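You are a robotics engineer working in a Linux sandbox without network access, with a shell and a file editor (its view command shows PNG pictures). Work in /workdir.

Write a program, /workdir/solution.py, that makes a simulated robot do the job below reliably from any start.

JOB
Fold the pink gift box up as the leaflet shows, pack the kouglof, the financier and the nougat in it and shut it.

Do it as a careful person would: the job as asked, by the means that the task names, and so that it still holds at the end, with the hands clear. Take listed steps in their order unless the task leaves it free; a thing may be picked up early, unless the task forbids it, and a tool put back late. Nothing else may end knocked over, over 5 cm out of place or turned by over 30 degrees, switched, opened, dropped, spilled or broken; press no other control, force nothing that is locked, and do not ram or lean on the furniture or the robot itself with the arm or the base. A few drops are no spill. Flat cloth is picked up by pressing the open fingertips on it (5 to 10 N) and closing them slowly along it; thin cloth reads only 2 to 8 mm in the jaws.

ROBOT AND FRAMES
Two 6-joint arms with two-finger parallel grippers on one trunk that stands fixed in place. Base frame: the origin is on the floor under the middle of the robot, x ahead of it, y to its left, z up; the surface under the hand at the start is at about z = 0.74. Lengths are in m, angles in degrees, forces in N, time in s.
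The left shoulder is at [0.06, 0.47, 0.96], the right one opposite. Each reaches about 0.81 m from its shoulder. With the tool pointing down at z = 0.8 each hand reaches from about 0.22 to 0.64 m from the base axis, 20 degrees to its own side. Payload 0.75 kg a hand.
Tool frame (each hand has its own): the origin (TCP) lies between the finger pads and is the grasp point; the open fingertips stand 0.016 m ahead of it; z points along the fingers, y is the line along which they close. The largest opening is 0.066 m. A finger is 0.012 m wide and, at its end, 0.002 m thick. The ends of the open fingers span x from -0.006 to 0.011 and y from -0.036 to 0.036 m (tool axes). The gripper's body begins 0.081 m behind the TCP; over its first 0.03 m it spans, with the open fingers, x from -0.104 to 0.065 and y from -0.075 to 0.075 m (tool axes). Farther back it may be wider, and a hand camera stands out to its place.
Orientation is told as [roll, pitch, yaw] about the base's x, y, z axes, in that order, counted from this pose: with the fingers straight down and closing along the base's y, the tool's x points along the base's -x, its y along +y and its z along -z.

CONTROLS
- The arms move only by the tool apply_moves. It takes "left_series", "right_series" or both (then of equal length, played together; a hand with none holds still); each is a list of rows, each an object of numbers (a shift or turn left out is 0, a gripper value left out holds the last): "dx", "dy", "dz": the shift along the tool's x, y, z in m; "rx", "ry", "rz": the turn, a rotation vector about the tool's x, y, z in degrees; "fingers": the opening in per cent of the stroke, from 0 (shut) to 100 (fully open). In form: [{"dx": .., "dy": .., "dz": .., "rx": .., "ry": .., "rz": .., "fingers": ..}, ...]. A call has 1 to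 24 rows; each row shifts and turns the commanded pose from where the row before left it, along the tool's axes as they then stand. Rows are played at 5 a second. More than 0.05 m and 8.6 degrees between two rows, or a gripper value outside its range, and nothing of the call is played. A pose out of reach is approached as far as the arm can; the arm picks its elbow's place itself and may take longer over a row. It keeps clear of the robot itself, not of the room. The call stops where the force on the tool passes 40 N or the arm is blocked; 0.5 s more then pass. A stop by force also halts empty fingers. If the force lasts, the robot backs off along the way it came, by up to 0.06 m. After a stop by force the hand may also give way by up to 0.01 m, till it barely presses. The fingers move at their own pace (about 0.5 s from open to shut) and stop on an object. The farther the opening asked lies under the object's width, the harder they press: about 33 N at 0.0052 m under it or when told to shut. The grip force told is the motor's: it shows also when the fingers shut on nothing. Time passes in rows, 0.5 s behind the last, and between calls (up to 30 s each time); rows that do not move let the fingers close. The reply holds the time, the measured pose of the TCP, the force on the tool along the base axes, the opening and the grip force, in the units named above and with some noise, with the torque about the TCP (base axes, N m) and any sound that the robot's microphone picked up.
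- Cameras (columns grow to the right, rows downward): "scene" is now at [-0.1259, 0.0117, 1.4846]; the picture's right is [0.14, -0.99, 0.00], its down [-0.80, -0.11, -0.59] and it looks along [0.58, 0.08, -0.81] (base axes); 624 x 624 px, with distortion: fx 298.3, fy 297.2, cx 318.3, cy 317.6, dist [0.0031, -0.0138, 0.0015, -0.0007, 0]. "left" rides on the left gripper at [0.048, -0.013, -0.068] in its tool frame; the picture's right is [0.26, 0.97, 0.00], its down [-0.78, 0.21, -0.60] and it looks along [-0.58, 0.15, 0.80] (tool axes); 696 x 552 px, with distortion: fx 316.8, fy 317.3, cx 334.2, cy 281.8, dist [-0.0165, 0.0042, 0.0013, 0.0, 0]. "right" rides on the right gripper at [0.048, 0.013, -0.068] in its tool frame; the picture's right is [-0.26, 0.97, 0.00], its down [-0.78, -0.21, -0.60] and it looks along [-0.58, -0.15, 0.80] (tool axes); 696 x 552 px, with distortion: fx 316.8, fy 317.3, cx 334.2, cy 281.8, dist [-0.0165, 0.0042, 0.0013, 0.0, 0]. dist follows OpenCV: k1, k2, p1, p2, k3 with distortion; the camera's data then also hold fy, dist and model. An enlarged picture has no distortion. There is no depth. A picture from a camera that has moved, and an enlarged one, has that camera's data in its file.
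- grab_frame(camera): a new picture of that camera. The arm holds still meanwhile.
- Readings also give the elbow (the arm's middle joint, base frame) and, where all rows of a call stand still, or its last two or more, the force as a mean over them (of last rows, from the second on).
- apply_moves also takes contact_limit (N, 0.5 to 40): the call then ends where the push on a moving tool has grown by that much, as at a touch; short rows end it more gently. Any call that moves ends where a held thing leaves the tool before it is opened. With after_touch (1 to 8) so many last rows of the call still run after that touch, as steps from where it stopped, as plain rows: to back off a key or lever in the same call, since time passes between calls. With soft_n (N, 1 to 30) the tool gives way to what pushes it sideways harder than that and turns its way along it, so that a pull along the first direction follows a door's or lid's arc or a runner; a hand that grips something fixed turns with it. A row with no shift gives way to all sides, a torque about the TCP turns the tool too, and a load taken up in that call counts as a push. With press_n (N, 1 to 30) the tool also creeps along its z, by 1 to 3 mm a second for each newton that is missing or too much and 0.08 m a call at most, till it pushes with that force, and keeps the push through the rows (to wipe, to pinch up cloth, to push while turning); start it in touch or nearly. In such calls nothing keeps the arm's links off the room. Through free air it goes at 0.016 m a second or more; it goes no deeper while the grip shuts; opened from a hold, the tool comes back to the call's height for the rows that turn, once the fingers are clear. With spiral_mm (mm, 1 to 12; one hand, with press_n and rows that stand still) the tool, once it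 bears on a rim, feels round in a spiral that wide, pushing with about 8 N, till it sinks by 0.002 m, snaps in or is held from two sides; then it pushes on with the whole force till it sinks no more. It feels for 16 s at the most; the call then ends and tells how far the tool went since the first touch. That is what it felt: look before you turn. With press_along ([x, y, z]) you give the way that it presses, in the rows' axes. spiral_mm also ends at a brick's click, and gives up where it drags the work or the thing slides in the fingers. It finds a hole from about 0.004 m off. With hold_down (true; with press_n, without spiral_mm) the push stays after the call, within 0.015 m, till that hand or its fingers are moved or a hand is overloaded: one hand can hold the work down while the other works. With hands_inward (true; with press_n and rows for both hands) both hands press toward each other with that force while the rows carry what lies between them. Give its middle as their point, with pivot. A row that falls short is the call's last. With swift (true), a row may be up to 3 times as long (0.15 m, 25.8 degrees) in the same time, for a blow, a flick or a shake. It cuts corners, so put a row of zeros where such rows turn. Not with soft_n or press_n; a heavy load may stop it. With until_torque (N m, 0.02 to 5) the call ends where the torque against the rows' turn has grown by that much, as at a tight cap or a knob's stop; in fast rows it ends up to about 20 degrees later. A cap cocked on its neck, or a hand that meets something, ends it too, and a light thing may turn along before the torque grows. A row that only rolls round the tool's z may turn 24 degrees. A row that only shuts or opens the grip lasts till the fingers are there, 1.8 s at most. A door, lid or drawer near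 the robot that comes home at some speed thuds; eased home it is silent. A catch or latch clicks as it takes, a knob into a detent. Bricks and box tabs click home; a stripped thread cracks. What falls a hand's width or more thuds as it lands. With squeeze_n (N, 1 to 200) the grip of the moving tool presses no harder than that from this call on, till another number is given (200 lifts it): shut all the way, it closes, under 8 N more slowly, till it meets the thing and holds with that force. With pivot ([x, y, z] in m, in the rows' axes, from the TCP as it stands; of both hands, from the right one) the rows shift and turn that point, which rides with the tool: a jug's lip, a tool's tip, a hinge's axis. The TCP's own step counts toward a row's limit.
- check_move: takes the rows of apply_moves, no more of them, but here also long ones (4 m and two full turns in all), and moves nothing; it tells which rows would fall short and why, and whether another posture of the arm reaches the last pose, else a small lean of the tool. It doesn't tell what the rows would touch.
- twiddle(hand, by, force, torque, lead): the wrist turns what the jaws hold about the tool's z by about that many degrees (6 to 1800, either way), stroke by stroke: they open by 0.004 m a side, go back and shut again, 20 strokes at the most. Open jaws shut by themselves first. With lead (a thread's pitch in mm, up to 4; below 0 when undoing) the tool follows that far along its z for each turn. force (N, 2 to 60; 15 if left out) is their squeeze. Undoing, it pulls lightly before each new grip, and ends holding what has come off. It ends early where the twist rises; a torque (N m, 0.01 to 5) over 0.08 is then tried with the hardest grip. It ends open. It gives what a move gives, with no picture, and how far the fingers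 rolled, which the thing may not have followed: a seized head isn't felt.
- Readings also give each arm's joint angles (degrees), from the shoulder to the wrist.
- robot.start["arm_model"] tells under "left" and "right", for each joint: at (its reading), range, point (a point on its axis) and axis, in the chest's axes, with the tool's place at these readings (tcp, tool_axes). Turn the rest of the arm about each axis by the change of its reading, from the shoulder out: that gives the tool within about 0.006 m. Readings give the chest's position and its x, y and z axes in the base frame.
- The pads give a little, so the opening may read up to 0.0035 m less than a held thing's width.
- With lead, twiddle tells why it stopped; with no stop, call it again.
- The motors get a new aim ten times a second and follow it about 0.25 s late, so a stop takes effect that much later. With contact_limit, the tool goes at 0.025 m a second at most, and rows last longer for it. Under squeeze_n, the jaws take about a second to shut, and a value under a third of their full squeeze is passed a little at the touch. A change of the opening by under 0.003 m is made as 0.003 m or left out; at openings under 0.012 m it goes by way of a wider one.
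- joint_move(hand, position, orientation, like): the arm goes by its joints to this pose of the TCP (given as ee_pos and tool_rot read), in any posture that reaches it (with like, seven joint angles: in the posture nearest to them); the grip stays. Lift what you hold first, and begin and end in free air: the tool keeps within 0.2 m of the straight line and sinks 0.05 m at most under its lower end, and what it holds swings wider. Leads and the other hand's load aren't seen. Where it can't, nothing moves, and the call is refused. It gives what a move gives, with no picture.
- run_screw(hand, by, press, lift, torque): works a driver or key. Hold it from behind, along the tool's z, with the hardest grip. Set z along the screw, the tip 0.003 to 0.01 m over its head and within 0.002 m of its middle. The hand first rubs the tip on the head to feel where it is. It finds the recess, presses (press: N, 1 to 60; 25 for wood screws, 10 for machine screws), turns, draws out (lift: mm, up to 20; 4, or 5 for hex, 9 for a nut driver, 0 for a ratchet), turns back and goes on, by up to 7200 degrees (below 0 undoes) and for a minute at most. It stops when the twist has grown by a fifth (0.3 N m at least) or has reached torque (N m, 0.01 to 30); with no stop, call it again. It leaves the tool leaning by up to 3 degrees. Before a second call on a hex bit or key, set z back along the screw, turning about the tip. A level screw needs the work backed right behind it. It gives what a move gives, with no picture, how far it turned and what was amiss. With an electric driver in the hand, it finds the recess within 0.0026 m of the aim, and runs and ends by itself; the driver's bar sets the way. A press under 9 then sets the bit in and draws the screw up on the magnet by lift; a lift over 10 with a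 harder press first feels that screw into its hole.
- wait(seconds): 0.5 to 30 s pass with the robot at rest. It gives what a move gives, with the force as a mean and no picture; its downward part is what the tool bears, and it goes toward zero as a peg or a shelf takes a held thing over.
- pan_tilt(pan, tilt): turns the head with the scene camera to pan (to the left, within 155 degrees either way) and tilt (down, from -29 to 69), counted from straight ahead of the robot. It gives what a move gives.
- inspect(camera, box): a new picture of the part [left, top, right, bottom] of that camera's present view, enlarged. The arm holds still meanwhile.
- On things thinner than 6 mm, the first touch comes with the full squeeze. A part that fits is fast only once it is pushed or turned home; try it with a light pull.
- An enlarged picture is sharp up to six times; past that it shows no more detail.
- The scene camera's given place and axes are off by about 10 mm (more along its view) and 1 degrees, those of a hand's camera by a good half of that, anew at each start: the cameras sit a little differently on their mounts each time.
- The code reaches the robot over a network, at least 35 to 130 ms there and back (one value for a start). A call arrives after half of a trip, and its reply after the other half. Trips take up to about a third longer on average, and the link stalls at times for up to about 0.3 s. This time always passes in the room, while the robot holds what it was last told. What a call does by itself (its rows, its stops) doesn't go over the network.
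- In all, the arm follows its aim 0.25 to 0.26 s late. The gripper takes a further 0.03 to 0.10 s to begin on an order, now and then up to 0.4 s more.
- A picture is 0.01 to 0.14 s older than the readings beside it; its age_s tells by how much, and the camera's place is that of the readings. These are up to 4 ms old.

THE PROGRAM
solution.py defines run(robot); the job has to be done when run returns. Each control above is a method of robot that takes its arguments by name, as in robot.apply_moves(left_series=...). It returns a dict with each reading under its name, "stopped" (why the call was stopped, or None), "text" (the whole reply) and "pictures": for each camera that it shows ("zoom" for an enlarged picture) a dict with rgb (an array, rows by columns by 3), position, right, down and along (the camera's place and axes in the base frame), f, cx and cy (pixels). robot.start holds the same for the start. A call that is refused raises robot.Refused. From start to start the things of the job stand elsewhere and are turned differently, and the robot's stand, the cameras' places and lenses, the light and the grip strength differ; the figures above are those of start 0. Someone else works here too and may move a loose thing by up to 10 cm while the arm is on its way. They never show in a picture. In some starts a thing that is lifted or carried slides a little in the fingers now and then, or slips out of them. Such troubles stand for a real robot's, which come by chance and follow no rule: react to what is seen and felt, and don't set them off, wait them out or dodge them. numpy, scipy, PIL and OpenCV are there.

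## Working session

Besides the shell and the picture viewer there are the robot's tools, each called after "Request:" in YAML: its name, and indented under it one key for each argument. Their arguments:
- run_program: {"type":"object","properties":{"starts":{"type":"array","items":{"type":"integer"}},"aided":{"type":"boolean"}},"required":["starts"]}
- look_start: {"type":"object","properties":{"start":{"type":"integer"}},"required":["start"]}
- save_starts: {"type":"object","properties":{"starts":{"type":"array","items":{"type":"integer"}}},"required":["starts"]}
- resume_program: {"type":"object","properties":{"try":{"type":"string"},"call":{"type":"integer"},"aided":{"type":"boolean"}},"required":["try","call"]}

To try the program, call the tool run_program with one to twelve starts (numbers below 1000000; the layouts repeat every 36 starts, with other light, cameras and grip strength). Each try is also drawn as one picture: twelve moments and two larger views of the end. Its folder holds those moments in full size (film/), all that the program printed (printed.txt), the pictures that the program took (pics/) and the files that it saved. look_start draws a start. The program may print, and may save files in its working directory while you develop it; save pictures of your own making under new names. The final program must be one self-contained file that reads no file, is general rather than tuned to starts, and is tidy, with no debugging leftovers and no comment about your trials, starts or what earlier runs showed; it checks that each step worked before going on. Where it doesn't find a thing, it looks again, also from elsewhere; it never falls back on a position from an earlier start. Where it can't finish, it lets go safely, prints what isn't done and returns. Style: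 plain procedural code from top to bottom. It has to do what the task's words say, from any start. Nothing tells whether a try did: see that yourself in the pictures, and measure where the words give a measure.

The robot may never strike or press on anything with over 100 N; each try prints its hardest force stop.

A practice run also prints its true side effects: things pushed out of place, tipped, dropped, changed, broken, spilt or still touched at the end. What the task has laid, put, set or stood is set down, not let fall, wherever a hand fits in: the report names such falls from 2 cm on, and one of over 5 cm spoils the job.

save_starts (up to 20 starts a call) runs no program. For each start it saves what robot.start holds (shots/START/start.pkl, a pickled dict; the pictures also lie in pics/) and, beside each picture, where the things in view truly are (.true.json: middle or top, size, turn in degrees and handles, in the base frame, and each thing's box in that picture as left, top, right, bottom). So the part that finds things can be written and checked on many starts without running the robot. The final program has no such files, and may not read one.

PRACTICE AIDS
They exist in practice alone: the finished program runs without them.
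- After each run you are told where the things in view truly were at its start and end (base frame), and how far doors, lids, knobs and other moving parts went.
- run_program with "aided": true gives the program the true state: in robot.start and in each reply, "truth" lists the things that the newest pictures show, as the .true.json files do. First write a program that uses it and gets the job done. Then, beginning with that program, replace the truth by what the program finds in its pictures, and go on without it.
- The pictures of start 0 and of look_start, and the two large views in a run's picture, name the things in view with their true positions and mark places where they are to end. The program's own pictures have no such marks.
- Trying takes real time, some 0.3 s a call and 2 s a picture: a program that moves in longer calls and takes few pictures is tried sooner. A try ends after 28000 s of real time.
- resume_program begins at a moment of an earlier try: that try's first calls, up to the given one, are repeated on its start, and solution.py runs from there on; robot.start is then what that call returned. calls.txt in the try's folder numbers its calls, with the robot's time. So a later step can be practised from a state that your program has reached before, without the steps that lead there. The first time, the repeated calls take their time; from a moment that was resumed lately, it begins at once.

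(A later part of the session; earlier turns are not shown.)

Request:
run_program:
  starts: [56,58,60,63,65,47,48,50]
  aided: true

```text
start 56: the program ran to its end; ended at 669 s after 415 calls; force stops 0; side effects: wj parcel is still touched; picture: runs/127_start56/film.png
truly, at the start (base frame, m): pink gift box middle [0.325, 0.149, 0.741], turned -92.0 degrees; kouglof middle [0.488, -0.146, 0.755], turned 94.0 degrees; pink gift box inside top [0.329, 0.149, 0.743], turned -92.0 degrees; financier middle [0.408, -0.152, 0.753], turned 94.0 degrees; nougat middle [0.328, -0.158, 0.754], turned 94.0 degrees; pink gift box front wall middle [0.245, 0.152, 0.741], turned to 0.0 degrees (shut 90.0, open 0.0); pink gift box back wall middle [0.406, 0.146, 0.741], turned to -0.0 degrees (shut 90.0, open 0.0); pink gift box right outer wall middle [0.32, 0.012, 0.741], turned to -0.0 degrees (shut 90.0, open 0.0); pink gift box left outer wall middle [0.331, 0.286, 0.741], turned to -0.0 degrees (shut 90.0, open 0.0); pink gift box right front ear middle [0.241, 0.025, 0.741], turned to -0.0 degrees (shut 90.0, open 0.0); pink gift box right back ear middle [0.399, 0.019, 0.741], turned to 0.0 degrees (shut 90.0, open 0.0); pink gift box left front ear middle [0.251, 0.279, 0.741], turned to -0.0 degrees (shut 90.0, open 0.0); pink gift box left back ear middle [0.409, 0.273, 0.741], turned to 0.0 degrees (shut 90.0, open 0.0); pink gift box lid middle [0.485, 0.143, 0.741], turned to -0.0 degrees (shut 90.0, open 0.0); gold cake dish middle [0.408, -0.152, 0.744], turned 94.0 degrees; pink gift box right wall top middle [0.319, -0.021, 0.741], turned to -0.0 degrees (shut 90.0, open 0.0)
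truly, at the end (base frame, m): pink gift box middle [0.364, 0.203, 0.741], turned -92.0 degrees; kouglof middle [0.488, -0.146, 0.755], turned 94.0 degrees; pink gift box inside top [0.368, 0.203, 0.743], turned -92.0 degrees; financier middle [0.408, -0.152, 0.753], turned 94.0 degrees; nougat middle [0.328, -0.158, 0.754], turned 94.0 degrees; pink gift box front wall middle [0.308, 0.205, 0.77], turned to 80.7 degrees (shut 90.0, open 0.0); pink gift box right inner wall middle [0.357, 0.004, 0.752], turned to 20.3 degrees (shut 90.0, open 0.0); pink gift box right wall top middle [0.358, 0.033, 0.742], turned to 0.3 degrees (shut 90.0, open 0.0); pink gift box right back ear middle [0.397, 0.095, 0.774], turned to 84.4 degrees (shut 90.0, open 0.0); pink gift box right outer wall middle [0.359, 0.066, 0.742], turned to 0.2 degrees (shut 90.0, open 0.0); pink gift box right lid wing middle [0.449, 0.083, 0.843], turned to 13.9 degrees (shut 90.0, open 0.0); pink gift box left front ear middle [0.307, 0.332, 0.768], turned to -12.9 degrees (shut 90.0, open 0.0); pink gift box back wall middle [0.423, 0.201, 0.77], turned to 75.1 degrees (shut 90.0, open 0.0); pink gift box right front ear middle [0.327, 0.1, 0.772], turned to 92.5 degrees (shut 90.0, open 0.0); pink gift box left outer wall middle [0.368, 0.341, 0.742], turned to 0.0 degrees (shut 90.0, open 0.0); pink gift box left back ear middle [0.435, 0.326, 0.766], turned to -24.1 degrees (shut 90.0, open 0.0)
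truly, parts that move: pink gift box front wall turns from 90 (shut) to 0 (open) degrees: 0 at the start, 0 to 148.5 on the way, 80.7 at the end; pink gift box back wall turns from 90 (shut) to 0 (open) degrees: -0 at the start, -0 to 152.2 on the way, 75.1 at the end; pink gift box right outer wall turns from 90 (shut) to 0 (open) degrees: -0 at the start, -0.1 to 0.3 on the way, 0.2 at the end; pink gift box left outer wall turns from 90 (shut) to 0 (open) degrees: -0 at the start, -0.1 to 0.3 on the way, 0 at the end; pink gift box right front ear turns from 90 (shut) to 0 (open) degrees: -0 at the start, -28 to 155.6 on the way, 92.5 at the end; pink gift box right back ear turns from 90 (shut) to 0 (open) degrees: 0 at the start, -49.1 to 142.8 on the way, 84.4 at the end; pink gift box left front ear turns from 90 (shut) to 0 (open) degrees: -0 at the start, -28 to 0.1 on the way, -12.9 at the end; pink gift box left back ear turns from 90 (shut) to 0 (open) degrees: 0 at the start, -49.1 to 0 on the way, -24.1 at the end
#415 ^^^^^^^^^^^^^^^^^^^^^^^^^^^^^^^^^^^^^^^
  File "<string>", line 1, in <module>
  File "solution.py", line 2199, in raise_strip
    achieve("raising the %s side" % hand, bent(hand + " outer", 22), bend, {hand + " outer": (0, 60), hand + " inner": (0, 70)})
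    ~~~~~~~^^^^^^^^^^^^^^^^^^^^^^^^^^^^^^^^^^^^^^^^^^^^^^^^^^^^^^^^^^^^^^^^^^^^^^^^^^^^^^^^^^^^^^^^^^^^^^^^^^^^^^^^^^^^^^^^^^^^^
  File "solution.py", line 2091, in achieve
    step()
    ~~~~^^
  File "solution.py", line 2191, in bend
    for wall in ("front", "back") * (state.box[hand + " inner"] > 35):
                ~~~~~~~~~~~~~~~~~~^~~~~~~~~~~~~~~~~~~~~~~~~~~~~~~~~~~
TypeError: can't multiply sequence by non-int of type 'numpy.bool'

start 58: the program ran to its end; ended at 595 s after 379 calls; force stops 0; side effects: wj parcel is still touched; picture: runs/127_start58/film.png
truly, at the start (base frame, m): pink gift box middle [0.271, 0.178, 0.741], turned -92.0 degrees; kouglof middle [0.317, -0.154, 0.755], turned -63.0 degrees; pink gift box inside top [0.275, 0.178, 0.743], turned -92.0 degrees; financier middle [0.389, -0.118, 0.753], turned -63.0 degrees; nougat middle [0.46, -0.082, 0.754], turned -63.0 degrees; gold cake dish middle [0.389, -0.118, 0.744], turned -63.0 degrees; pink gift box right inner wall middle [0.264, -0.023, 0.741], turned to 0.0 degrees (shut 90.0, open 0.0); pink gift box right wall top middle [0.265, 0.008, 0.741], turned to -0.0 degrees (shut 90.0, open 0.0); pink gift box right back ear middle [0.345, 0.048, 0.741], turned to 0.0 degrees (shut 90.0, open 0.0); pink gift box right outer wall middle [0.266, 0.04, 0.741], turned to -0.0 degrees (shut 90.0, open 0.0); pink gift box right lid wing middle [0.426, 0.054, 0.741], turned to 0.0 degrees (shut 90.0, open 0.0); twine spool middle [0.315, -0.34, 0.757], turned 180.0 degrees; pink gift box front wall middle [0.191, 0.181, 0.741], turned to 0.0 degrees (shut 90.0, open 0.0); pink gift box right front ear middle [0.187, 0.053, 0.741], turned to -0.0 degrees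 (shut 90.0, open 0.0); twine spool middle [0.435, -0.34, 0.757], turned 180.0 degrees; pink gift box back wall middle [0.351, 0.175, 0.741], turned to -0.0 degrees (shut 90.0, open 0.0)
truly, at the end (base frame, m): pink gift box middle [0.367, 0.204, 0.741], turned -92.0 degrees; kouglof middle [0.317, -0.154, 0.755], turned -63.0 degrees; pink gift box inside top [0.371, 0.204, 0.743], turned -92.0 degrees; financier middle [0.389, -0.118, 0.753], turned -63.0 degrees; nougat middle [0.46, -0.082, 0.754], turned -63.0 degrees; pink gift box front wall middle [0.309, 0.207, 0.77], turned to 76.8 degrees (shut 90.0, open 0.0); pink gift box right inner wall middle [0.359, 0.005, 0.751], turned to 20.1 degrees (shut 90.0, open 0.0); pink gift box right back ear middle [0.402, 0.096, 0.775], turned to 84.9 degrees (shut 90.0, open 0.0); pink gift box right wall top middle [0.36, 0.034, 0.742], turned to 0.2 degrees (shut 90.0, open 0.0); pink gift box right lid wing middle [0.463, 0.082, 0.837], turned to -0.9 degrees (shut 90.0, open 0.0); pink gift box right outer wall middle [0.361, 0.067, 0.742], turned to 0.0 degrees (shut 90.0, open 0.0); pink gift box left front ear middle [0.311, 0.334, 0.767], turned to -10.3 degrees (shut 90.0, open 0.0); pink gift box back wall middle [0.428, 0.202, 0.769], turned to 71.1 degrees (shut 90.0, open 0.0); pink gift box right front ear middle [0.327, 0.101, 0.773], turned to 89.9 degrees (shut 90.0, open 0.0); pink gift box left outer wall middle [0.373, 0.342, 0.742], turned to 0.2 degrees (shut 90.0, open 0.0); pink gift box left back ear middle [0.44, 0.328, 0.765], turned to -17.6 degrees (shut 90.0, open 0.0)
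truly, parts that move: pink gift box right inner wall turns from 90 (shut) to 0 (open) degrees: 0 at the start, 0 to 42.3 on the way, 20.1 at the end; pink gift box right wall top turns from 90 (shut) to 0 (open) degrees: -0 at the start, -0.5 to 0.4 on the way, 0.2 at the end; pink gift box right back ear turns from 90 (shut) to 0 (open) degrees: 0 at the start, -37.5 to 143.2 on the way, 84.9 at the end; pink gift box right outer wall turns from 90 (shut) to 0 (open) degrees: -0 at the start, -0.1 to 0.1 on the way, 0 at the end; pink gift box right lid wing turns from 90 (shut) to 0 (open) degrees: 0 at the start, -4.7 to 0.1 on the way, -0.9 at the end; pink gift box front wall turns from 90 (shut) to 0 (open) degrees: 0 at the start, 0 to 146.6 on the way, 76.8 at the end; pink gift box right front ear turns from 90 (shut) to 0 (open) degrees: -0 at the start, -23.8 to 151.5 on the way, 89.9 at the end; pink gift box back wall turns from 90 (shut) to 0 (open) degrees: -0 at the start, -0 to 149.2 on the way, 71.1 at the end
#379 ^^^^^^^^^^^^^^^^^^^^^^^^^^^^^^^^^^^^^^^
  File "<string>", line 1, in <module>
  File "solution.py", line 2199, in raise_strip
    achieve("raising the %s side" % hand, bent(hand + " outer", 22), bend, {hand + " outer": (0, 60), hand + " inner": (0, 70)})
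    ~~~~~~~^^^^^^^^^^^^^^^^^^^^^^^^^^^^^^^^^^^^^^^^^^^^^^^^^^^^^^^^^^^^^^^^^^^^^^^^^^^^^^^^^^^^^^^^^^^^^^^^^^^^^^^^^^^^^^^^^^^^^
  File "solution.py", line 2091, in achieve
    step()
    ~~~~^^
  File "solution.py", line 2191, in bend
    for wall in ("front", "back") * (state.box[hand + " inner"] > 35):
                ~~~~~~~~~~~~~~~~~~^~~~~~~~~~~~~~~~~~~~~~~~~~~~~~~~~~~
TypeError: can't multiply sequence by non-int of type 'numpy.bool'

start 60: the program ran to its end; ended at 660 s after 390 calls; force stops 0; side effects: wj parcel is still touched; picture: runs/127_start60/film.png
truly, at the start (base frame, m): pink gift box middle [0.268, 0.226, 0.741], turned -104.0 degrees; kouglof middle [0.431, -0.071, 0.755], turned 126.0 degrees; pink gift box inside top [0.272, 0.225, 0.743], turned -104.0 degrees; financier middle [0.366, -0.118, 0.753], turned 126.0 degrees; nougat middle [0.301, -0.164, 0.754], turned 126.0 degrees; pink gift box back wall middle [0.346, 0.206, 0.741], turned to -0.0 degrees (shut 90.0, open 0.0); pink gift box lid middle [0.423, 0.186, 0.741], turned to -0.0 degrees (shut 90.0, open 0.0); pink gift box left back ear middle [0.376, 0.329, 0.741], turned to 0.0 degrees (shut 90.0, open 0.0); pink gift box left lid wing middle [0.452, 0.3, 0.741], turned to 0.0 degrees (shut 90.0, open 0.0); gold cake dish middle [0.366, -0.118, 0.744], turned 126.0 degrees; pink gift box left outer wall middle [0.302, 0.359, 0.741], turned to -0.0 degrees (shut 90.0, open 0.0); pink gift box tuck flap middle [0.495, 0.167, 0.741], turned to -0.0 degrees (shut 90.0, open 0.0); pink gift box left wall top middle [0.31, 0.39, 0.741], turned to -0.0 degrees (shut 90.0, open 0.0); pink gift box right back ear middle [0.313, 0.083, 0.741], turned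 to 0.0 degrees (shut 90.0, open 0.0); pink gift box right lid wing middle [0.393, 0.071, 0.741], turned to 0.0 degrees (shut 90.0, open 0.0); pink gift box front wall middle [0.19, 0.246, 0.741], turned to 0.0 degrees (shut 90.0, open 0.0)
truly, at the end (base frame, m): pink gift box middle [0.346, 0.219, 0.741], turned -92.0 degrees; kouglof middle [0.431, -0.071, 0.755], turned 126.0 degrees; pink gift box inside top [0.35, 0.219, 0.743], turned -92.0 degrees; financier middle [0.366, -0.118, 0.753], turned 126.0 degrees; nougat middle [0.301, -0.164, 0.754], turned 126.0 degrees; pink gift box front wall middle [0.287, 0.221, 0.769], turned to 73.7 degrees (shut 90.0, open 0.0); pink gift box right inner wall middle [0.339, 0.019, 0.752], turned to 20.3 degrees (shut 90.0, open 0.0); pink gift box right wall top middle [0.34, 0.049, 0.742], turned to 0.6 degrees (shut 90.0, open 0.0); pink gift box right back ear middle [0.378, 0.111, 0.773], turned to 85.0 degrees (shut 90.0, open 0.0); pink gift box right outer wall middle [0.342, 0.081, 0.741], turned to -0.0 degrees (shut 90.0, open 0.0); pink gift box right front ear middle [0.305, 0.115, 0.774], turned to 90.5 degrees (shut 90.0, open 0.0); pink gift box left front ear middle [0.288, 0.348, 0.767], turned to -11.0 degrees (shut 90.0, open 0.0); pink gift box right lid wing middle [0.427, 0.098, 0.844], turned to 0.8 degrees (shut 90.0, open 0.0); pink gift box back wall middle [0.404, 0.217, 0.77], turned to 78.5 degrees (shut 90.0, open 0.0); pink gift box left outer wall middle [0.351, 0.356, 0.742], turned to 0.1 degrees (shut 90.0, open 0.0); pink gift box left back ear middle [0.418, 0.341, 0.767], turned to -26.3 degrees (shut 90.0, open 0.0)
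truly, parts that move: pink gift box back wall turns from 90 (shut) to 0 (open) degrees: -0 at the start, -0 to 152.8 on the way, 78.5 at the end; pink gift box lid turns from 90 (shut) to 0 (open) degrees: -0 at the start, -46.4 to 47.3 on the way, -14.9 at the end; pink gift box left back ear turns from 90 (shut) to 0 (open) degrees: 0 at the start, -51.3 to 0.1 on the way, -26.3 at the end; pink gift box left lid wing turns from 90 (shut) to 0 (open) degrees: 0 at the start, 0 to 0.4 on the way, 0.1 at the end; pink gift box left outer wall turns from 90 (shut) to 0 (open) degrees: -0 at the start, -0.1 to 0.2 on the way, 0.1 at the end; pink gift box tuck flap turns from 90 (shut) to 0 (open) degrees: -0 at the start, -5.7 to 42.4 on the way, 6.8 at the end; pink gift box left wall top turns from 90 (shut) to 0 (open) degrees: -0 at the start, -0.3 to 0.6 on the way, -0 at the end; pink gift box right back ear turns from 90 (shut) to 0 (open) degrees: 0 at the start, -51.3 to 143.4 on the way, 85 at the end
#390 ^^^^^^^^^^^^^^^^^^^^^^^^^^^^^^^^^^^^^^^
  File "<string>", line 1, in <module>
  File "solution.py", line 2199, in raise_strip
    achieve("raising the %s side" % hand, bent(hand + " outer", 22), bend, {hand + " outer": (0, 60), hand + " inner": (0, 70)})
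    ~~~~~~~^^^^^^^^^^^^^^^^^^^^^^^^^^^^^^^^^^^^^^^^^^^^^^^^^^^^^^^^^^^^^^^^^^^^^^^^^^^^^^^^^^^^^^^^^^^^^^^^^^^^^^^^^^^^^^^^^^^^^
  File "solution.py", line 2091, in achieve
    step()
    ~~~~^^
  File "solution.py", line 2191, in bend
    for wall in ("front", "back") * (state.box[hand + " inner"] > 35):
                ~~~~~~~~~~~~~~~~~~^~~~~~~~~~~~~~~~~~~~~~~~~~~~~~~~~~~
TypeError: can't multiply sequence by non-int of type 'numpy.bool'

start 63: the program ran to its end; ended at 704 s after 432 calls; force stops 0; side effects: wj parcel is still touched; picture: runs/127_start63/film.png
truly, at the start (base frame, m): pink gift box middle [0.339, 0.189, 0.741], turned -84.0 degrees; kouglof middle [0.433, -0.209, 0.755], turned -30.0 degrees; pink gift box inside top [0.343, 0.19, 0.743], turned -84.0 degrees; financier middle [0.473, -0.14, 0.753], turned -30.0 degrees; nougat middle [0.513, -0.07, 0.754], turned -30.0 degrees; pink gift box back wall middle [0.419, 0.199, 0.741], turned to -0.0 degrees (shut 90.0, open 0.0); pink gift box front wall middle [0.259, 0.18, 0.741], turned to 0.0 degrees (shut 90.0, open 0.0); pink gift box lid middle [0.498, 0.207, 0.741], turned to -0.0 degrees (shut 90.0, open 0.0); pink gift box right back ear middle [0.432, 0.072, 0.741], turned to 0.0 degrees (shut 90.0, open 0.0); pink gift box right outer wall middle [0.355, 0.053, 0.741], turned to -0.0 degrees (shut 90.0, open 0.0); pink gift box left back ear middle [0.403, 0.325, 0.741], turned to 0.0 degrees (shut 90.0, open 0.0); pink gift box left outer wall middle [0.324, 0.326, 0.741], turned to -0.0 degrees (shut 90.0, open 0.0); pink gift box right lid wing middle [0.511, 0.09, 0.741], turned to 0.0 degrees (shut 90.0, open 0.0); pink gift box right wall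 top middle [0.358, 0.021, 0.741], turned to -0.0 degrees (shut 90.0, open 0.0); pink gift box right front ear middle [0.275, 0.054, 0.741], turned to -0.0 degrees (shut 90.0, open 0.0); pink gift box left lid wing middle [0.485, 0.325, 0.741], turned to 0.0 degrees (shut 90.0, open 0.0)
truly, at the end (base frame, m): pink gift box middle [0.353, 0.143, 0.741], turned -94.0 degrees; kouglof middle [0.433, -0.209, 0.755], turned -30.0 degrees; pink gift box inside top [0.357, 0.143, 0.743], turned -94.0 degrees; financier middle [0.473, -0.14, 0.753], turned -30.0 degrees; nougat middle [0.513, -0.07, 0.754], turned -30.0 degrees; pink gift box front wall middle [0.295, 0.147, 0.769], turned to 75.7 degrees (shut 90.0, open 0.0); pink gift box right inner wall middle [0.34, -0.056, 0.752], turned to 20.2 degrees (shut 90.0, open 0.0); pink gift box right wall top middle [0.342, -0.027, 0.742], turned to 0.4 degrees (shut 90.0, open 0.0); pink gift box right back ear middle [0.382, 0.034, 0.773], turned to 85.7 degrees (shut 90.0, open 0.0); pink gift box right outer wall middle [0.344, 0.006, 0.741], turned to -0.0 degrees (shut 90.0, open 0.0); pink gift box right lid wing middle [0.44, 0.019, 0.838], turned to 1.4 degrees (shut 90.0, open 0.0); pink gift box left front ear middle [0.297, 0.273, 0.767], turned to -16.1 degrees (shut 90.0, open 0.0); pink gift box back wall middle [0.411, 0.139, 0.77], turned to 77.2 degrees (shut 90.0, open 0.0); pink gift box right front ear middle [0.31, 0.042, 0.774], turned to 93.2 degrees (shut 90.0, open 0.0); pink gift box left outer wall middle [0.362, 0.28, 0.742], turned to 0.1 degrees (shut 90.0, open 0.0); pink gift box left back ear middle [0.429, 0.263, 0.766], turned to -28.7 degrees (shut 90.0, open 0.0)
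truly, parts that move: pink gift box back wall turns from 90 (shut) to 0 (open) degrees: -0 at the start, -0 to 154.4 on the way, 77.2 at the end; pink gift box front wall turns from 90 (shut) to 0 (open) degrees: 0 at the start, 0 to 149.7 on the way, 75.7 at the end; pink gift box lid turns from 90 (shut) to 0 (open) degrees: -0 at the start, -49.5 to 14.9 on the way, -24.5 at the end; pink gift box right back ear turns from 90 (shut) to 0 (open) degrees: 0 at the start, -56.7 to 144.8 on the way, 85.7 at the end; pink gift box right outer wall turns from 90 (shut) to 0 (open) degrees: -0 at the start, -0.1 to 0.1 on the way, -0 at the end; pink gift box left back ear turns from 90 (shut) to 0 (open) degrees: 0 at the start, -56.7 to 0 on the way, -28.7 at the end; pink gift box left outer wall turns from 90 (shut) to 0 (open) degrees: -0 at the start, -0.1 to 0.1 on the way, 0.1 at the end; pink gift box right lid wing turns from 90 (shut) to 0 (open) degrees: 0 at the start, -4.3 to 13.5 on the way, 1.4 at the end
#432 ^^^^^^^^^^^^^^^^^^^^^^^^^^^^^^^^^^^^^^^
  File "<string>", line 1, in <module>
  File "solution.py", line 2199, in raise_strip
    achieve("raising the %s side" % hand, bent(hand + " outer", 22), bend, {hand + " outer": (0, 60), hand + " inner": (0, 70)})
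    ~~~~~~~^^^^^^^^^^^^^^^^^^^^^^^^^^^^^^^^^^^^^^^^^^^^^^^^^^^^^^^^^^^^^^^^^^^^^^^^^^^^^^^^^^^^^^^^^^^^^^^^^^^^^^^^^^^^^^^^^^^^^
  File "solution.py", line 2091, in achieve
    step()
    ~~~~^^
  File "solution.py", line 2191, in bend
    for wall in ("front", "back") * (state.box[hand + " inner"] > 35):
                ~~~~~~~~~~~~~~~~~~^~~~~~~~~~~~~~~~~~~~~~~~~~~~~~~~~~~
TypeError: can't multiply sequence by non-int of type 'numpy.bool'

start 65: the program ran to its end; ended at 634 s after 387 calls; force stops 0; side effects: wj parcel is still touched; picture: runs/127_start65/film.png
truly, at the start (base frame, m): pink gift box middle [0.286, 0.088, 0.741], turned -88.0 degrees; kouglof middle [0.42, -0.115, 0.755], turned 180.0 degrees; pink gift box inside top [0.29, 0.088, 0.743], turned -88.0 degrees; financier middle [0.419, -0.195, 0.753], turned 180.0 degrees; nougat middle [0.418, -0.275, 0.754], turned 180.0 degrees; gold cake dish middle [0.419, -0.195, 0.744], turned 180.0 degrees; pink gift box right inner wall middle [0.294, -0.113, 0.741], turned to 0.0 degrees (shut 90.0, open 0.0); pink gift box right wall top middle [0.293, -0.082, 0.741], turned to -0.0 degrees (shut 90.0, open 0.0); pink gift box right back ear middle [0.37, -0.036, 0.741], turned to 0.0 degrees (shut 90.0, open 0.0); pink gift box right outer wall middle [0.292, -0.05, 0.741], turned to -0.0 degrees (shut 90.0, open 0.0); pink gift box front wall middle [0.206, 0.085, 0.741], turned to 0.0 degrees (shut 90.0, open 0.0); pink gift box back wall middle [0.367, 0.091, 0.741], turned to -0.0 degrees (shut 90.0, open 0.0); pink gift box right lid wing middle [0.45, -0.024, 0.741], turned to 0.0 degrees (shut 90.0, open 0.0); pink gift box left outer wall middle [0.281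, 0.225, 0.741], turned to -0.0 degrees (shut 90.0, open 0.0); pink gift box left front ear middle [0.202, 0.212, 0.741], turned to -0.0 degrees (shut 90.0, open 0.0); twine spool middle [0.315, -0.44, 0.757], turned 180.0 degrees
truly, at the end (base frame, m): pink gift box middle [0.365, 0.179, 0.741], turned -94.0 degrees; kouglof middle [0.42, -0.115, 0.755], turned 180.0 degrees; pink gift box inside top [0.369, 0.179, 0.743], turned -94.0 degrees; financier middle [0.419, -0.195, 0.753], turned 180.0 degrees; nougat middle [0.418, -0.275, 0.754], turned 180.0 degrees; pink gift box front wall middle [0.308, 0.183, 0.77], turned to 77.6 degrees (shut 90.0, open 0.0); pink gift box right inner wall middle [0.351, -0.02, 0.752], turned to 20.6 degrees (shut 90.0, open 0.0); pink gift box right wall top middle [0.353, 0.01, 0.742], turned to 0.2 degrees (shut 90.0, open 0.0); pink gift box right back ear middle [0.396, 0.07, 0.774], turned to 84.3 degrees (shut 90.0, open 0.0); pink gift box right outer wall middle [0.356, 0.042, 0.742], turned to 0.0 degrees (shut 90.0, open 0.0); pink gift box right front ear middle [0.322, 0.078, 0.773], turned to 90.8 degrees (shut 90.0, open 0.0); pink gift box left front ear middle [0.312, 0.31, 0.767], turned to -11.3 degrees (shut 90.0, open 0.0); pink gift box right lid wing middle [0.451, 0.055, 0.84], turned to -1.0 degrees (shut 90.0, open 0.0); pink gift box back wall middle [0.425, 0.175, 0.769], turned to 73.0 degrees (shut 90.0, open 0.0); pink gift box left outer wall middle [0.375, 0.317, 0.742], turned to 0.0 degrees (shut 90.0, open 0.0); pink gift box left back ear middle [0.438, 0.301, 0.766], turned to -13.5 degrees (shut 90.0, open 0.0)
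truly, parts that move: pink gift box right inner wall turns from 90 (shut) to 0 (open) degrees: 0 at the start, 0 to 42.8 on the way, 20.6 at the end; pink gift box right wall top turns from 90 (shut) to 0 (open) degrees: -0 at the start, -0.5 to 0.4 on the way, 0.2 at the end; pink gift box right back ear turns from 90 (shut) to 0 (open) degrees: 0 at the start, -29.5 to 142.6 on the way, 84.3 at the end; pink gift box right outer wall turns from 90 (shut) to 0 (open) degrees: -0 at the start, -0.1 to 0.1 on the way, 0 at the end; pink gift box front wall turns from 90 (shut) to 0 (open) degrees: 0 at the start, 0 to 147.2 on the way, 77.6 at the end; pink gift box back wall turns from 90 (shut) to 0 (open) degrees: -0 at the start, -0 to 147.3 on the way, 73 at the end; pink gift box right lid wing turns from 90 (shut) to 0 (open) degrees: 0 at the start, -1 to 0 on the way, -1 at the end; pink gift box left outer wall turns from 90 (shut) to 0 (open) degrees: -0 at the start, -0.1 to 0.1 on the way, 0 at the end
#387 ^^^^^^^^^^^^^^^^^^^^^^^^^^^^^^^^^^^^^^^
  File "<string>", line 1, in <module>
  File "solution.py", line 2199, in raise_strip
    achieve("raising the %s side" % hand, bent(hand + " outer", 22), bend, {hand + " outer": (0, 60), hand + " inner": (0, 70)})
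    ~~~~~~~^^^^^^^^^^^^^^^^^^^^^^^^^^^^^^^^^^^^^^^^^^^^^^^^^^^^^^^^^^^^^^^^^^^^^^^^^^^^^^^^^^^^^^^^^^^^^^^^^^^^^^^^^^^^^^^^^^^^^
  File "solution.py", line 2091, in achieve
    step()
    ~~~~^^
  File "solution.py", line 2191, in bend
    for wall in ("front", "back") * (state.box[hand + " inner"] > 35):
                ~~~~~~~~~~~~~~~~~~^~~~~~~~~~~~~~~~~~~~~~~~~~~~~~~~~~~
TypeError: can't multiply sequence by non-int of type 'numpy.bool'

start 47: the program ran to its end; ended at 570 s after 334 calls; force stops 0; side effects: wj parcel is still touched; picture: runs/127_start47/film.png
truly, at the start (base frame, m): pink gift box middle [0.318, 0.246, 0.741], turned -98.0 degrees; kouglof middle [0.568, -0.216, 0.755], turned 14.0 degrees; pink gift box inside top [0.322, 0.245, 0.743], turned -98.0 degrees; financier middle [0.548, -0.138, 0.753], turned 14.0 degrees; nougat middle [0.528, -0.061, 0.754], turned 14.0 degrees; pink gift box back wall middle [0.398, 0.234, 0.741], turned to -0.0 degrees (shut 90.0, open 0.0); pink gift box lid middle [0.476, 0.222, 0.741], turned to -0.0 degrees (shut 90.0, open 0.0); pink gift box left lid wing middle [0.493, 0.339, 0.741], turned to 0.0 degrees (shut 90.0, open 0.0); pink gift box left back ear middle [0.415, 0.36, 0.741], turned to 0.0 degrees (shut 90.0, open 0.0); pink gift box tuck flap middle [0.55, 0.212, 0.741], turned to -0.0 degrees (shut 90.0, open 0.0); gold cake dish middle [0.548, -0.138, 0.744], turned 14.0 degrees; pink gift box left outer wall middle [0.338, 0.382, 0.741], turned to -0.0 degrees (shut 90.0, open 0.0); pink gift box right lid wing middle [0.459, 0.106, 0.741], turned to 0.0 degrees (shut 90.0, open 0.0); pink gift box right back ear middle [0.378, 0.108, 0.741], turned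 to 0.0 degrees (shut 90.0, open 0.0); twine spool middle [0.415, -0.34, 0.757], turned 180.0 degrees; pink gift box left wall top middle [0.343, 0.414, 0.741], turned to -0.0 degrees (shut 90.0, open 0.0)
truly, at the end (base frame, m): pink gift box middle [0.364, 0.14, 0.741], turned -92.0 degrees; kouglof middle [0.568, -0.216, 0.755], turned 14.0 degrees; pink gift box inside top [0.368, 0.14, 0.743], turned -92.0 degrees; financier middle [0.548, -0.138, 0.753], turned 14.0 degrees; nougat middle [0.528, -0.061, 0.754], turned 14.0 degrees; pink gift box front wall middle [0.308, 0.142, 0.77], turned to 81.2 degrees (shut 90.0, open 0.0); pink gift box right inner wall middle [0.356, -0.06, 0.751], turned to 20.4 degrees (shut 90.0, open 0.0); pink gift box right wall top middle [0.358, -0.03, 0.742], turned to 0.2 degrees (shut 90.0, open 0.0); pink gift box right back ear middle [0.397, 0.032, 0.774], turned to 85.5 degrees (shut 90.0, open 0.0); pink gift box right outer wall middle [0.359, 0.002, 0.741], turned to -0.0 degrees (shut 90.0, open 0.0); pink gift box left front ear middle [0.308, 0.269, 0.768], turned to -12.9 degrees (shut 90.0, open 0.0); pink gift box right lid wing middle [0.453, 0.018, 0.84], turned to -0.7 degrees (shut 90.0, open 0.0); pink gift box back wall middle [0.423, 0.138, 0.77], turned to 74.6 degrees (shut 90.0, open 0.0); pink gift box right front ear middle [0.327, 0.036, 0.772], turned to 89.3 degrees (shut 90.0, open 0.0); pink gift box left outer wall middle [0.369, 0.277, 0.742], turned to 0.3 degrees (shut 90.0, open 0.0); pink gift box left back ear middle [0.434, 0.263, 0.766], turned to -18.5 degrees (shut 90.0, open 0.0)
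truly, parts that move: pink gift box back wall turns from 90 (shut) to 0 (open) degrees: -0 at the start, -0 to 149.8 on the way, 74.6 at the end; pink gift box lid turns from 90 (shut) to 0 (open) degrees: -0 at the start, -41.7 to 39.4 on the way, -16.3 at the end; pink gift box left lid wing turns from 90 (shut) to 0 (open) degrees: 0 at the start, 0 to 0.5 on the way, 0.4 at the end; pink gift box left back ear turns from 90 (shut) to 0 (open) degrees: 0 at the start, -39.9 to 0.1 on the way, -18.5 at the end; pink gift box tuck flap turns from 90 (shut) to 0 (open) degrees: -0 at the start, -0.9 to 42.6 on the way, 11.9 at the end; pink gift box left outer wall turns from 90 (shut) to 0 (open) degrees: -0 at the start, -0.1 to 0.4 on the way, 0.3 at the end; pink gift box right lid wing turns from 90 (shut) to 0 (open) degrees: 0 at the start, -0.7 to 0.2 on the way, -0.7 at the end; pink gift box right back ear turns from 90 (shut) to 0 (open) degrees: 0 at the start, -39.9 to 144.4 on the way, 85.5 at the end
#334 ^^^^^^^^^^^^^^^^^^^^^^^^^^^^^^^^^^^^^^^
  File "<string>", line 1, in <module>
  File "solution.py", line 2199, in raise_strip
    achieve("raising the %s side" % hand, bent(hand + " outer", 22), bend, {hand + " outer": (0, 60), hand + " inner": (0, 70)})
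    ~~~~~~~^^^^^^^^^^^^^^^^^^^^^^^^^^^^^^^^^^^^^^^^^^^^^^^^^^^^^^^^^^^^^^^^^^^^^^^^^^^^^^^^^^^^^^^^^^^^^^^^^^^^^^^^^^^^^^^^^^^^^
  File "solution.py", line 2091, in achieve
    step()
    ~~~~^^
  File "solution.py", line 2191, in bend
    for wall in ("front", "back") * (state.box[hand + " inner"] > 35):
                ~~~~~~~~~~~~~~~~~~^~~~~~~~~~~~~~~~~~~~~~~~~~~~~~~~~~~
TypeError: can't multiply sequence by non-int of type 'numpy.bool'

start 48: the program ran to its end; ended at 648 s after 402 calls; force stops 1, the hardest at 40 N; side effects: wj parcel is still touched; picture: runs/127_start48/film.png
truly, at the start (base frame, m): pink gift box middle [0.285, 0.036, 0.741], turned -77.0 degrees; kouglof middle [0.525, -0.321, 0.755], turned 7.0 degrees; pink gift box inside top [0.289, 0.037, 0.743], turned -77.0 degrees; financier middle [0.515, -0.241, 0.753], turned 7.0 degrees; nougat middle [0.505, -0.162, 0.754], turned 7.0 degrees; pink gift box right inner wall middle [0.331, -0.16, 0.741], turned to 0.0 degrees (shut 90.0, open 0.0); pink gift box right wall top middle [0.324, -0.129, 0.741], turned to -0.0 degrees (shut 90.0, open 0.0); pink gift box back wall middle [0.364, 0.055, 0.741], turned to -0.0 degrees (shut 90.0, open 0.0); gold cake dish middle [0.515, -0.241, 0.744], turned 7.0 degrees; pink gift box front wall middle [0.207, 0.018, 0.741], turned to 0.0 degrees (shut 90.0, open 0.0); twine spool middle [0.365, -0.44, 0.757], turned 180.0 degrees; pink gift box left outer wall middle [0.254, 0.17, 0.741], turned to -0.0 degrees (shut 90.0, open 0.0); pink gift box left back ear middle [0.333, 0.178, 0.741], turned to 0.0 degrees (shut 90.0, open 0.0); pink gift box right outer wall middle [0.317, -0.098, 0.741], turned to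 -0.0 degrees (shut 90.0, open 0.0); pink gift box left front ear middle [0.179, 0.142, 0.741], turned to -0.0 degrees (shut 90.0, open 0.0); pink gift box left wall top middle [0.246, 0.202, 0.741], turned to -0.0 degrees (shut 90.0, open 0.0)
truly, at the end (base frame, m): pink gift box middle [0.373, 0.142, 0.741], turned -91.0 degrees; kouglof middle [0.525, -0.321, 0.755], turned 7.0 degrees; pink gift box inside top [0.377, 0.142, 0.743], turned -91.0 degrees; financier middle [0.515, -0.241, 0.753], turned 7.0 degrees; pink gift box front wall middle [0.314, 0.143, 0.769], turned to 76.4 degrees (shut 90.0, open 0.0); pink gift box right inner wall middle [0.368, -0.057, 0.752], turned to 20.7 degrees (shut 90.0, open 0.0); pink gift box right wall top middle [0.369, -0.028, 0.742], turned to 0.3 degrees (shut 90.0, open 0.0); pink gift box right back ear middle [0.406, 0.033, 0.773], turned to 81.4 degrees (shut 90.0, open 0.0); pink gift box right outer wall middle [0.37, 0.005, 0.741], turned to -0.0 degrees (shut 90.0, open 0.0); pink gift box left front ear middle [0.313, 0.27, 0.767], turned to -12.9 degrees (shut 90.0, open 0.0); pink gift box back wall middle [0.431, 0.141, 0.77], turned to 77.1 degrees (shut 90.0, open 0.0); pink gift box right lid wing middle [0.462, 0.022, 0.84], turned to -1.3 degrees (shut 90.0, open 0.0); pink gift box right front ear middle [0.334, 0.04, 0.774], turned to 94.0 degrees (shut 90.0, open 0.0); pink gift box left outer wall middle [0.376, 0.28, 0.742], turned to 0.0 degrees (shut 90.0, open 0.0); pink gift box left back ear middle [0.443, 0.266, 0.766], turned to -26.6 degrees (shut 90.0, open 0.0); pink gift box left wall top middle [0.376, 0.312, 0.742], turned to -0.0 degrees (shut 90.0, open 0.0)
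truly, parts that move: pink gift box right inner wall turns from 90 (shut) to 0 (open) degrees: 0 at the start, 0 to 43 on the way, 20.7 at the end; pink gift box right wall top turns from 90 (shut) to 0 (open) degrees: -0 at the start, -0.4 to 0.4 on the way, 0.3 at the end; pink gift box back wall turns from 90 (shut) to 0 (open) degrees: -0 at the start, -0 to 152.9 on the way, 77.1 at the end; pink gift box front wall turns from 90 (shut) to 0 (open) degrees: 0 at the start, 0 to 148.3 on the way, 76.4 at the end; pink gift box left outer wall turns from 90 (shut) to 0 (open) degrees: -0 at the start, -0.1 to 0.2 on the way, 0 at the end; pink gift box left back ear turns from 90 (shut) to 0 (open) degrees: 0 at the start, -51.7 to 0 on the way, -26.6 at the end; pink gift box right outer wall turns from 90 (shut) to 0 (open) degrees: -0 at the start, -0.1 to 1.4 on the way, -0 at the end; pink gift box left front ear turns from 90 (shut) to 0 (open) degrees: -0 at the start, -27.8 to -0 on the way, -12.9 at the end
#143 While lifting the lid: a move was stopped: stopped in row 1 (right hand): the force on the tool passed its limit at 40 N (the readings are from after the stop); the commanded pose is now the measured one.
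#402 ^^^^^^^^^^^^^^^^^^^^^^^^^^^^^^^^^^^^^^^
  File "<string>", line 1, in <module>
  File "solution.py", line 2199, in raise_strip
    achieve("raising the %s side" % hand, bent(hand + " outer", 22), bend, {hand + " outer": (0, 60), hand + " inner": (0, 70)})
    ~~~~~~~^^^^^^^^^^^^^^^^^^^^^^^^^^^^^^^^^^^^^^^^^^^^^^^^^^^^^^^^^^^^^^^^^^^^^^^^^^^^^^^^^^^^^^^^^^^^^^^^^^^^^^^^^^^^^^^^^^^^^
  File "solution.py", line 2091, in achieve
    step()
    ~~~~^^
  File "solution.py", line 2191, in bend
    for wall in ("front", "back") * (state.box[hand + " inner"] > 35):
                ~~~~~~~~~~~~~~~~~~^~~~~~~~~~~~~~~~~~~~~~~~~~~~~~~~~~~
TypeError: can't multiply sequence by non-int of type 'numpy.bool'

start 50: the program ran to its end; ended at 581 s after 346 calls; force stops 0; side effects: wj parcel is still touched; picture: runs/127_start50/film.png
truly, at the start (base frame, m): pink gift box middle [0.346, 0.164, 0.741], turned -97.0 degrees; kouglof middle [0.529, -0.226, 0.755], turned -2.0 degrees; pink gift box inside top [0.35, 0.164, 0.743], turned -97.0 degrees; financier middle [0.532, -0.146, 0.753], turned -2.0 degrees; nougat middle [0.534, -0.066, 0.754], turned -2.0 degrees; gold cake dish middle [0.532, -0.146, 0.744], turned -2.0 degrees; twine spool middle [0.365, -0.39, 0.757], turned -180.0 degrees; twine spool middle [0.485, -0.39, 0.757], turned -180.0 degrees; pink gift box right inner wall middle [0.32, -0.035, 0.741], turned to 0.0 degrees (shut 90.0, open 0.0); pink gift box back wall middle [0.426, 0.154, 0.741], turned to -0.0 degrees (shut 90.0, open 0.0); pink gift box left outer wall middle [0.364, 0.301, 0.741], turned to -0.0 degrees (shut 90.0, open 0.0); pink gift box right wall top middle [0.324, -0.004, 0.741], turned to -0.0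 degrees (shut 90.0, open 0.0); pink gift box front wall middle [0.267, 0.175, 0.741], turned to 0.0 degrees (shut 90.0, open 0.0); pink gift box left back ear middle [0.441, 0.28, 0.741], turned to 0.0 degrees (shut 90.0, open 0.0); pink gift box right back ear middle [0.408, 0.028, 0.741], turned to 0.0 degrees (shut 90.0, open 0.0); pink gift box left front ear middle [0.284, 0.301, 0.741], turned to -0.0 degrees (shut 90.0, open 0.0)
truly, at the end (base frame, m): pink gift box middle [0.359, 0.139, 0.741], turned -93.0 degrees; kouglof middle [0.529, -0.226, 0.755], turned -2.0 degrees; pink gift box inside top [0.363, 0.139, 0.743], turned -93.0 degrees; financier middle [0.532, -0.146, 0.753], turned -2.0 degrees; nougat middle [0.534, -0.066, 0.754], turned -2.0 degrees; pink gift box front wall middle [0.303, 0.142, 0.77], turned to 80.6 degrees (shut 90.0, open 0.0); pink gift box right inner wall middle [0.347, -0.06, 0.752], turned to 21.3 degrees (shut 90.0, open 0.0); pink gift box right wall top middle [0.349, -0.031, 0.742], turned to 0.2 degrees (shut 90.0, open 0.0); pink gift box right back ear middle [0.389, 0.031, 0.773], turned to 86.4 degrees (shut 90.0, open 0.0); pink gift box right outer wall middle [0.351, 0.002, 0.741], turned to -0.0 degrees (shut 90.0, open 0.0); pink gift box back wall middle [0.417, 0.135, 0.77], turned to 76.8 degrees (shut 90.0, open 0.0); pink gift box right lid wing middle [0.446, 0.015, 0.839], turned to -1.1 degrees (shut 90.0, open 0.0); pink gift box left front ear middle [0.304, 0.269, 0.768], turned to -18.0 degrees (shut 90.0, open 0.0); pink gift box right front ear middle [0.319, 0.037, 0.772], turned to 90.8 degrees (shut 90.0, open 0.0); pink gift box left outer wall middle [0.368, 0.276, 0.741], turned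 to 0.0 degrees (shut 90.0, open 0.0); pink gift box left back ear middle [0.435, 0.259, 0.766], turned to -27.8 degrees (shut 90.0, open 0.0)
truly, parts that move: pink gift box right inner wall turns from 90 (shut) to 0 (open) degrees: 0 at the start, 0 to 44 on the way, 21.3 at the end; pink gift box back wall turns from 90 (shut) to 0 (open) degrees: -0 at the start, -0 to 153.9 on the way, 76.8 at the end; pink gift box left outer wall turns from 90 (shut) to 0 (open) degrees: -0 at the start, -0.1 to 0.1 on the way, 0 at the end; pink gift box right wall top turns from 90 (shut) to 0 (open) degrees: -0 at the start, -0.5 to 0.4 on the way, 0.2 at the end; pink gift box front wall turns from 90 (shut) to 0 (open) degrees: 0 at the start, 0 to 150.6 on the way, 80.6 at the end; pink gift box left back ear turns from 90 (shut) to 0 (open) degrees: 0 at the start, -55.1 to 0 on the way, -27.8 at the end; pink gift box right back ear turns from 90 (shut) to 0 (open) degrees: 0 at the start, -55.1 to 146 on the way, 86.4 at the end; pink gift box left front ear turns from 90 (shut) to 0 (open) degrees: -0 at the start, -37.2 to -0 on the way, -18 at the end
#346 ^^^^^^^^^^^^^^^^^^^^^^^^^^^^^^^^^^^^^^^
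  File "<string>", line 1, in <module>
  File "solution.py", line 2199, in raise_strip
    achieve("raising the %s side" % hand, bent(hand + " outer", 22), bend, {hand + " outer": (0, 60), hand + " inner": (0, 70)})
    ~~~~~~~^^^^^^^^^^^^^^^^^^^^^^^^^^^^^^^^^^^^^^^^^^^^^^^^^^^^^^^^^^^^^^^^^^^^^^^^^^^^^^^^^^^^^^^^^^^^^^^^^^^^^^^^^^^^^^^^^^^^^
  File "solution.py", line 2091, in achieve
    step()
    ~~~~^^
  File "solution.py", line 2191, in bend
    for wall in ("front", "back") * (state.box[hand + " inner"] > 35):
                ~~~~~~~~~~~~~~~~~~^~~~~~~~~~~~~~~~~~~~~~~~~~~~~~~~~~~
TypeError: can't multiply sequence by non-int of type 'numpy.bool'
```

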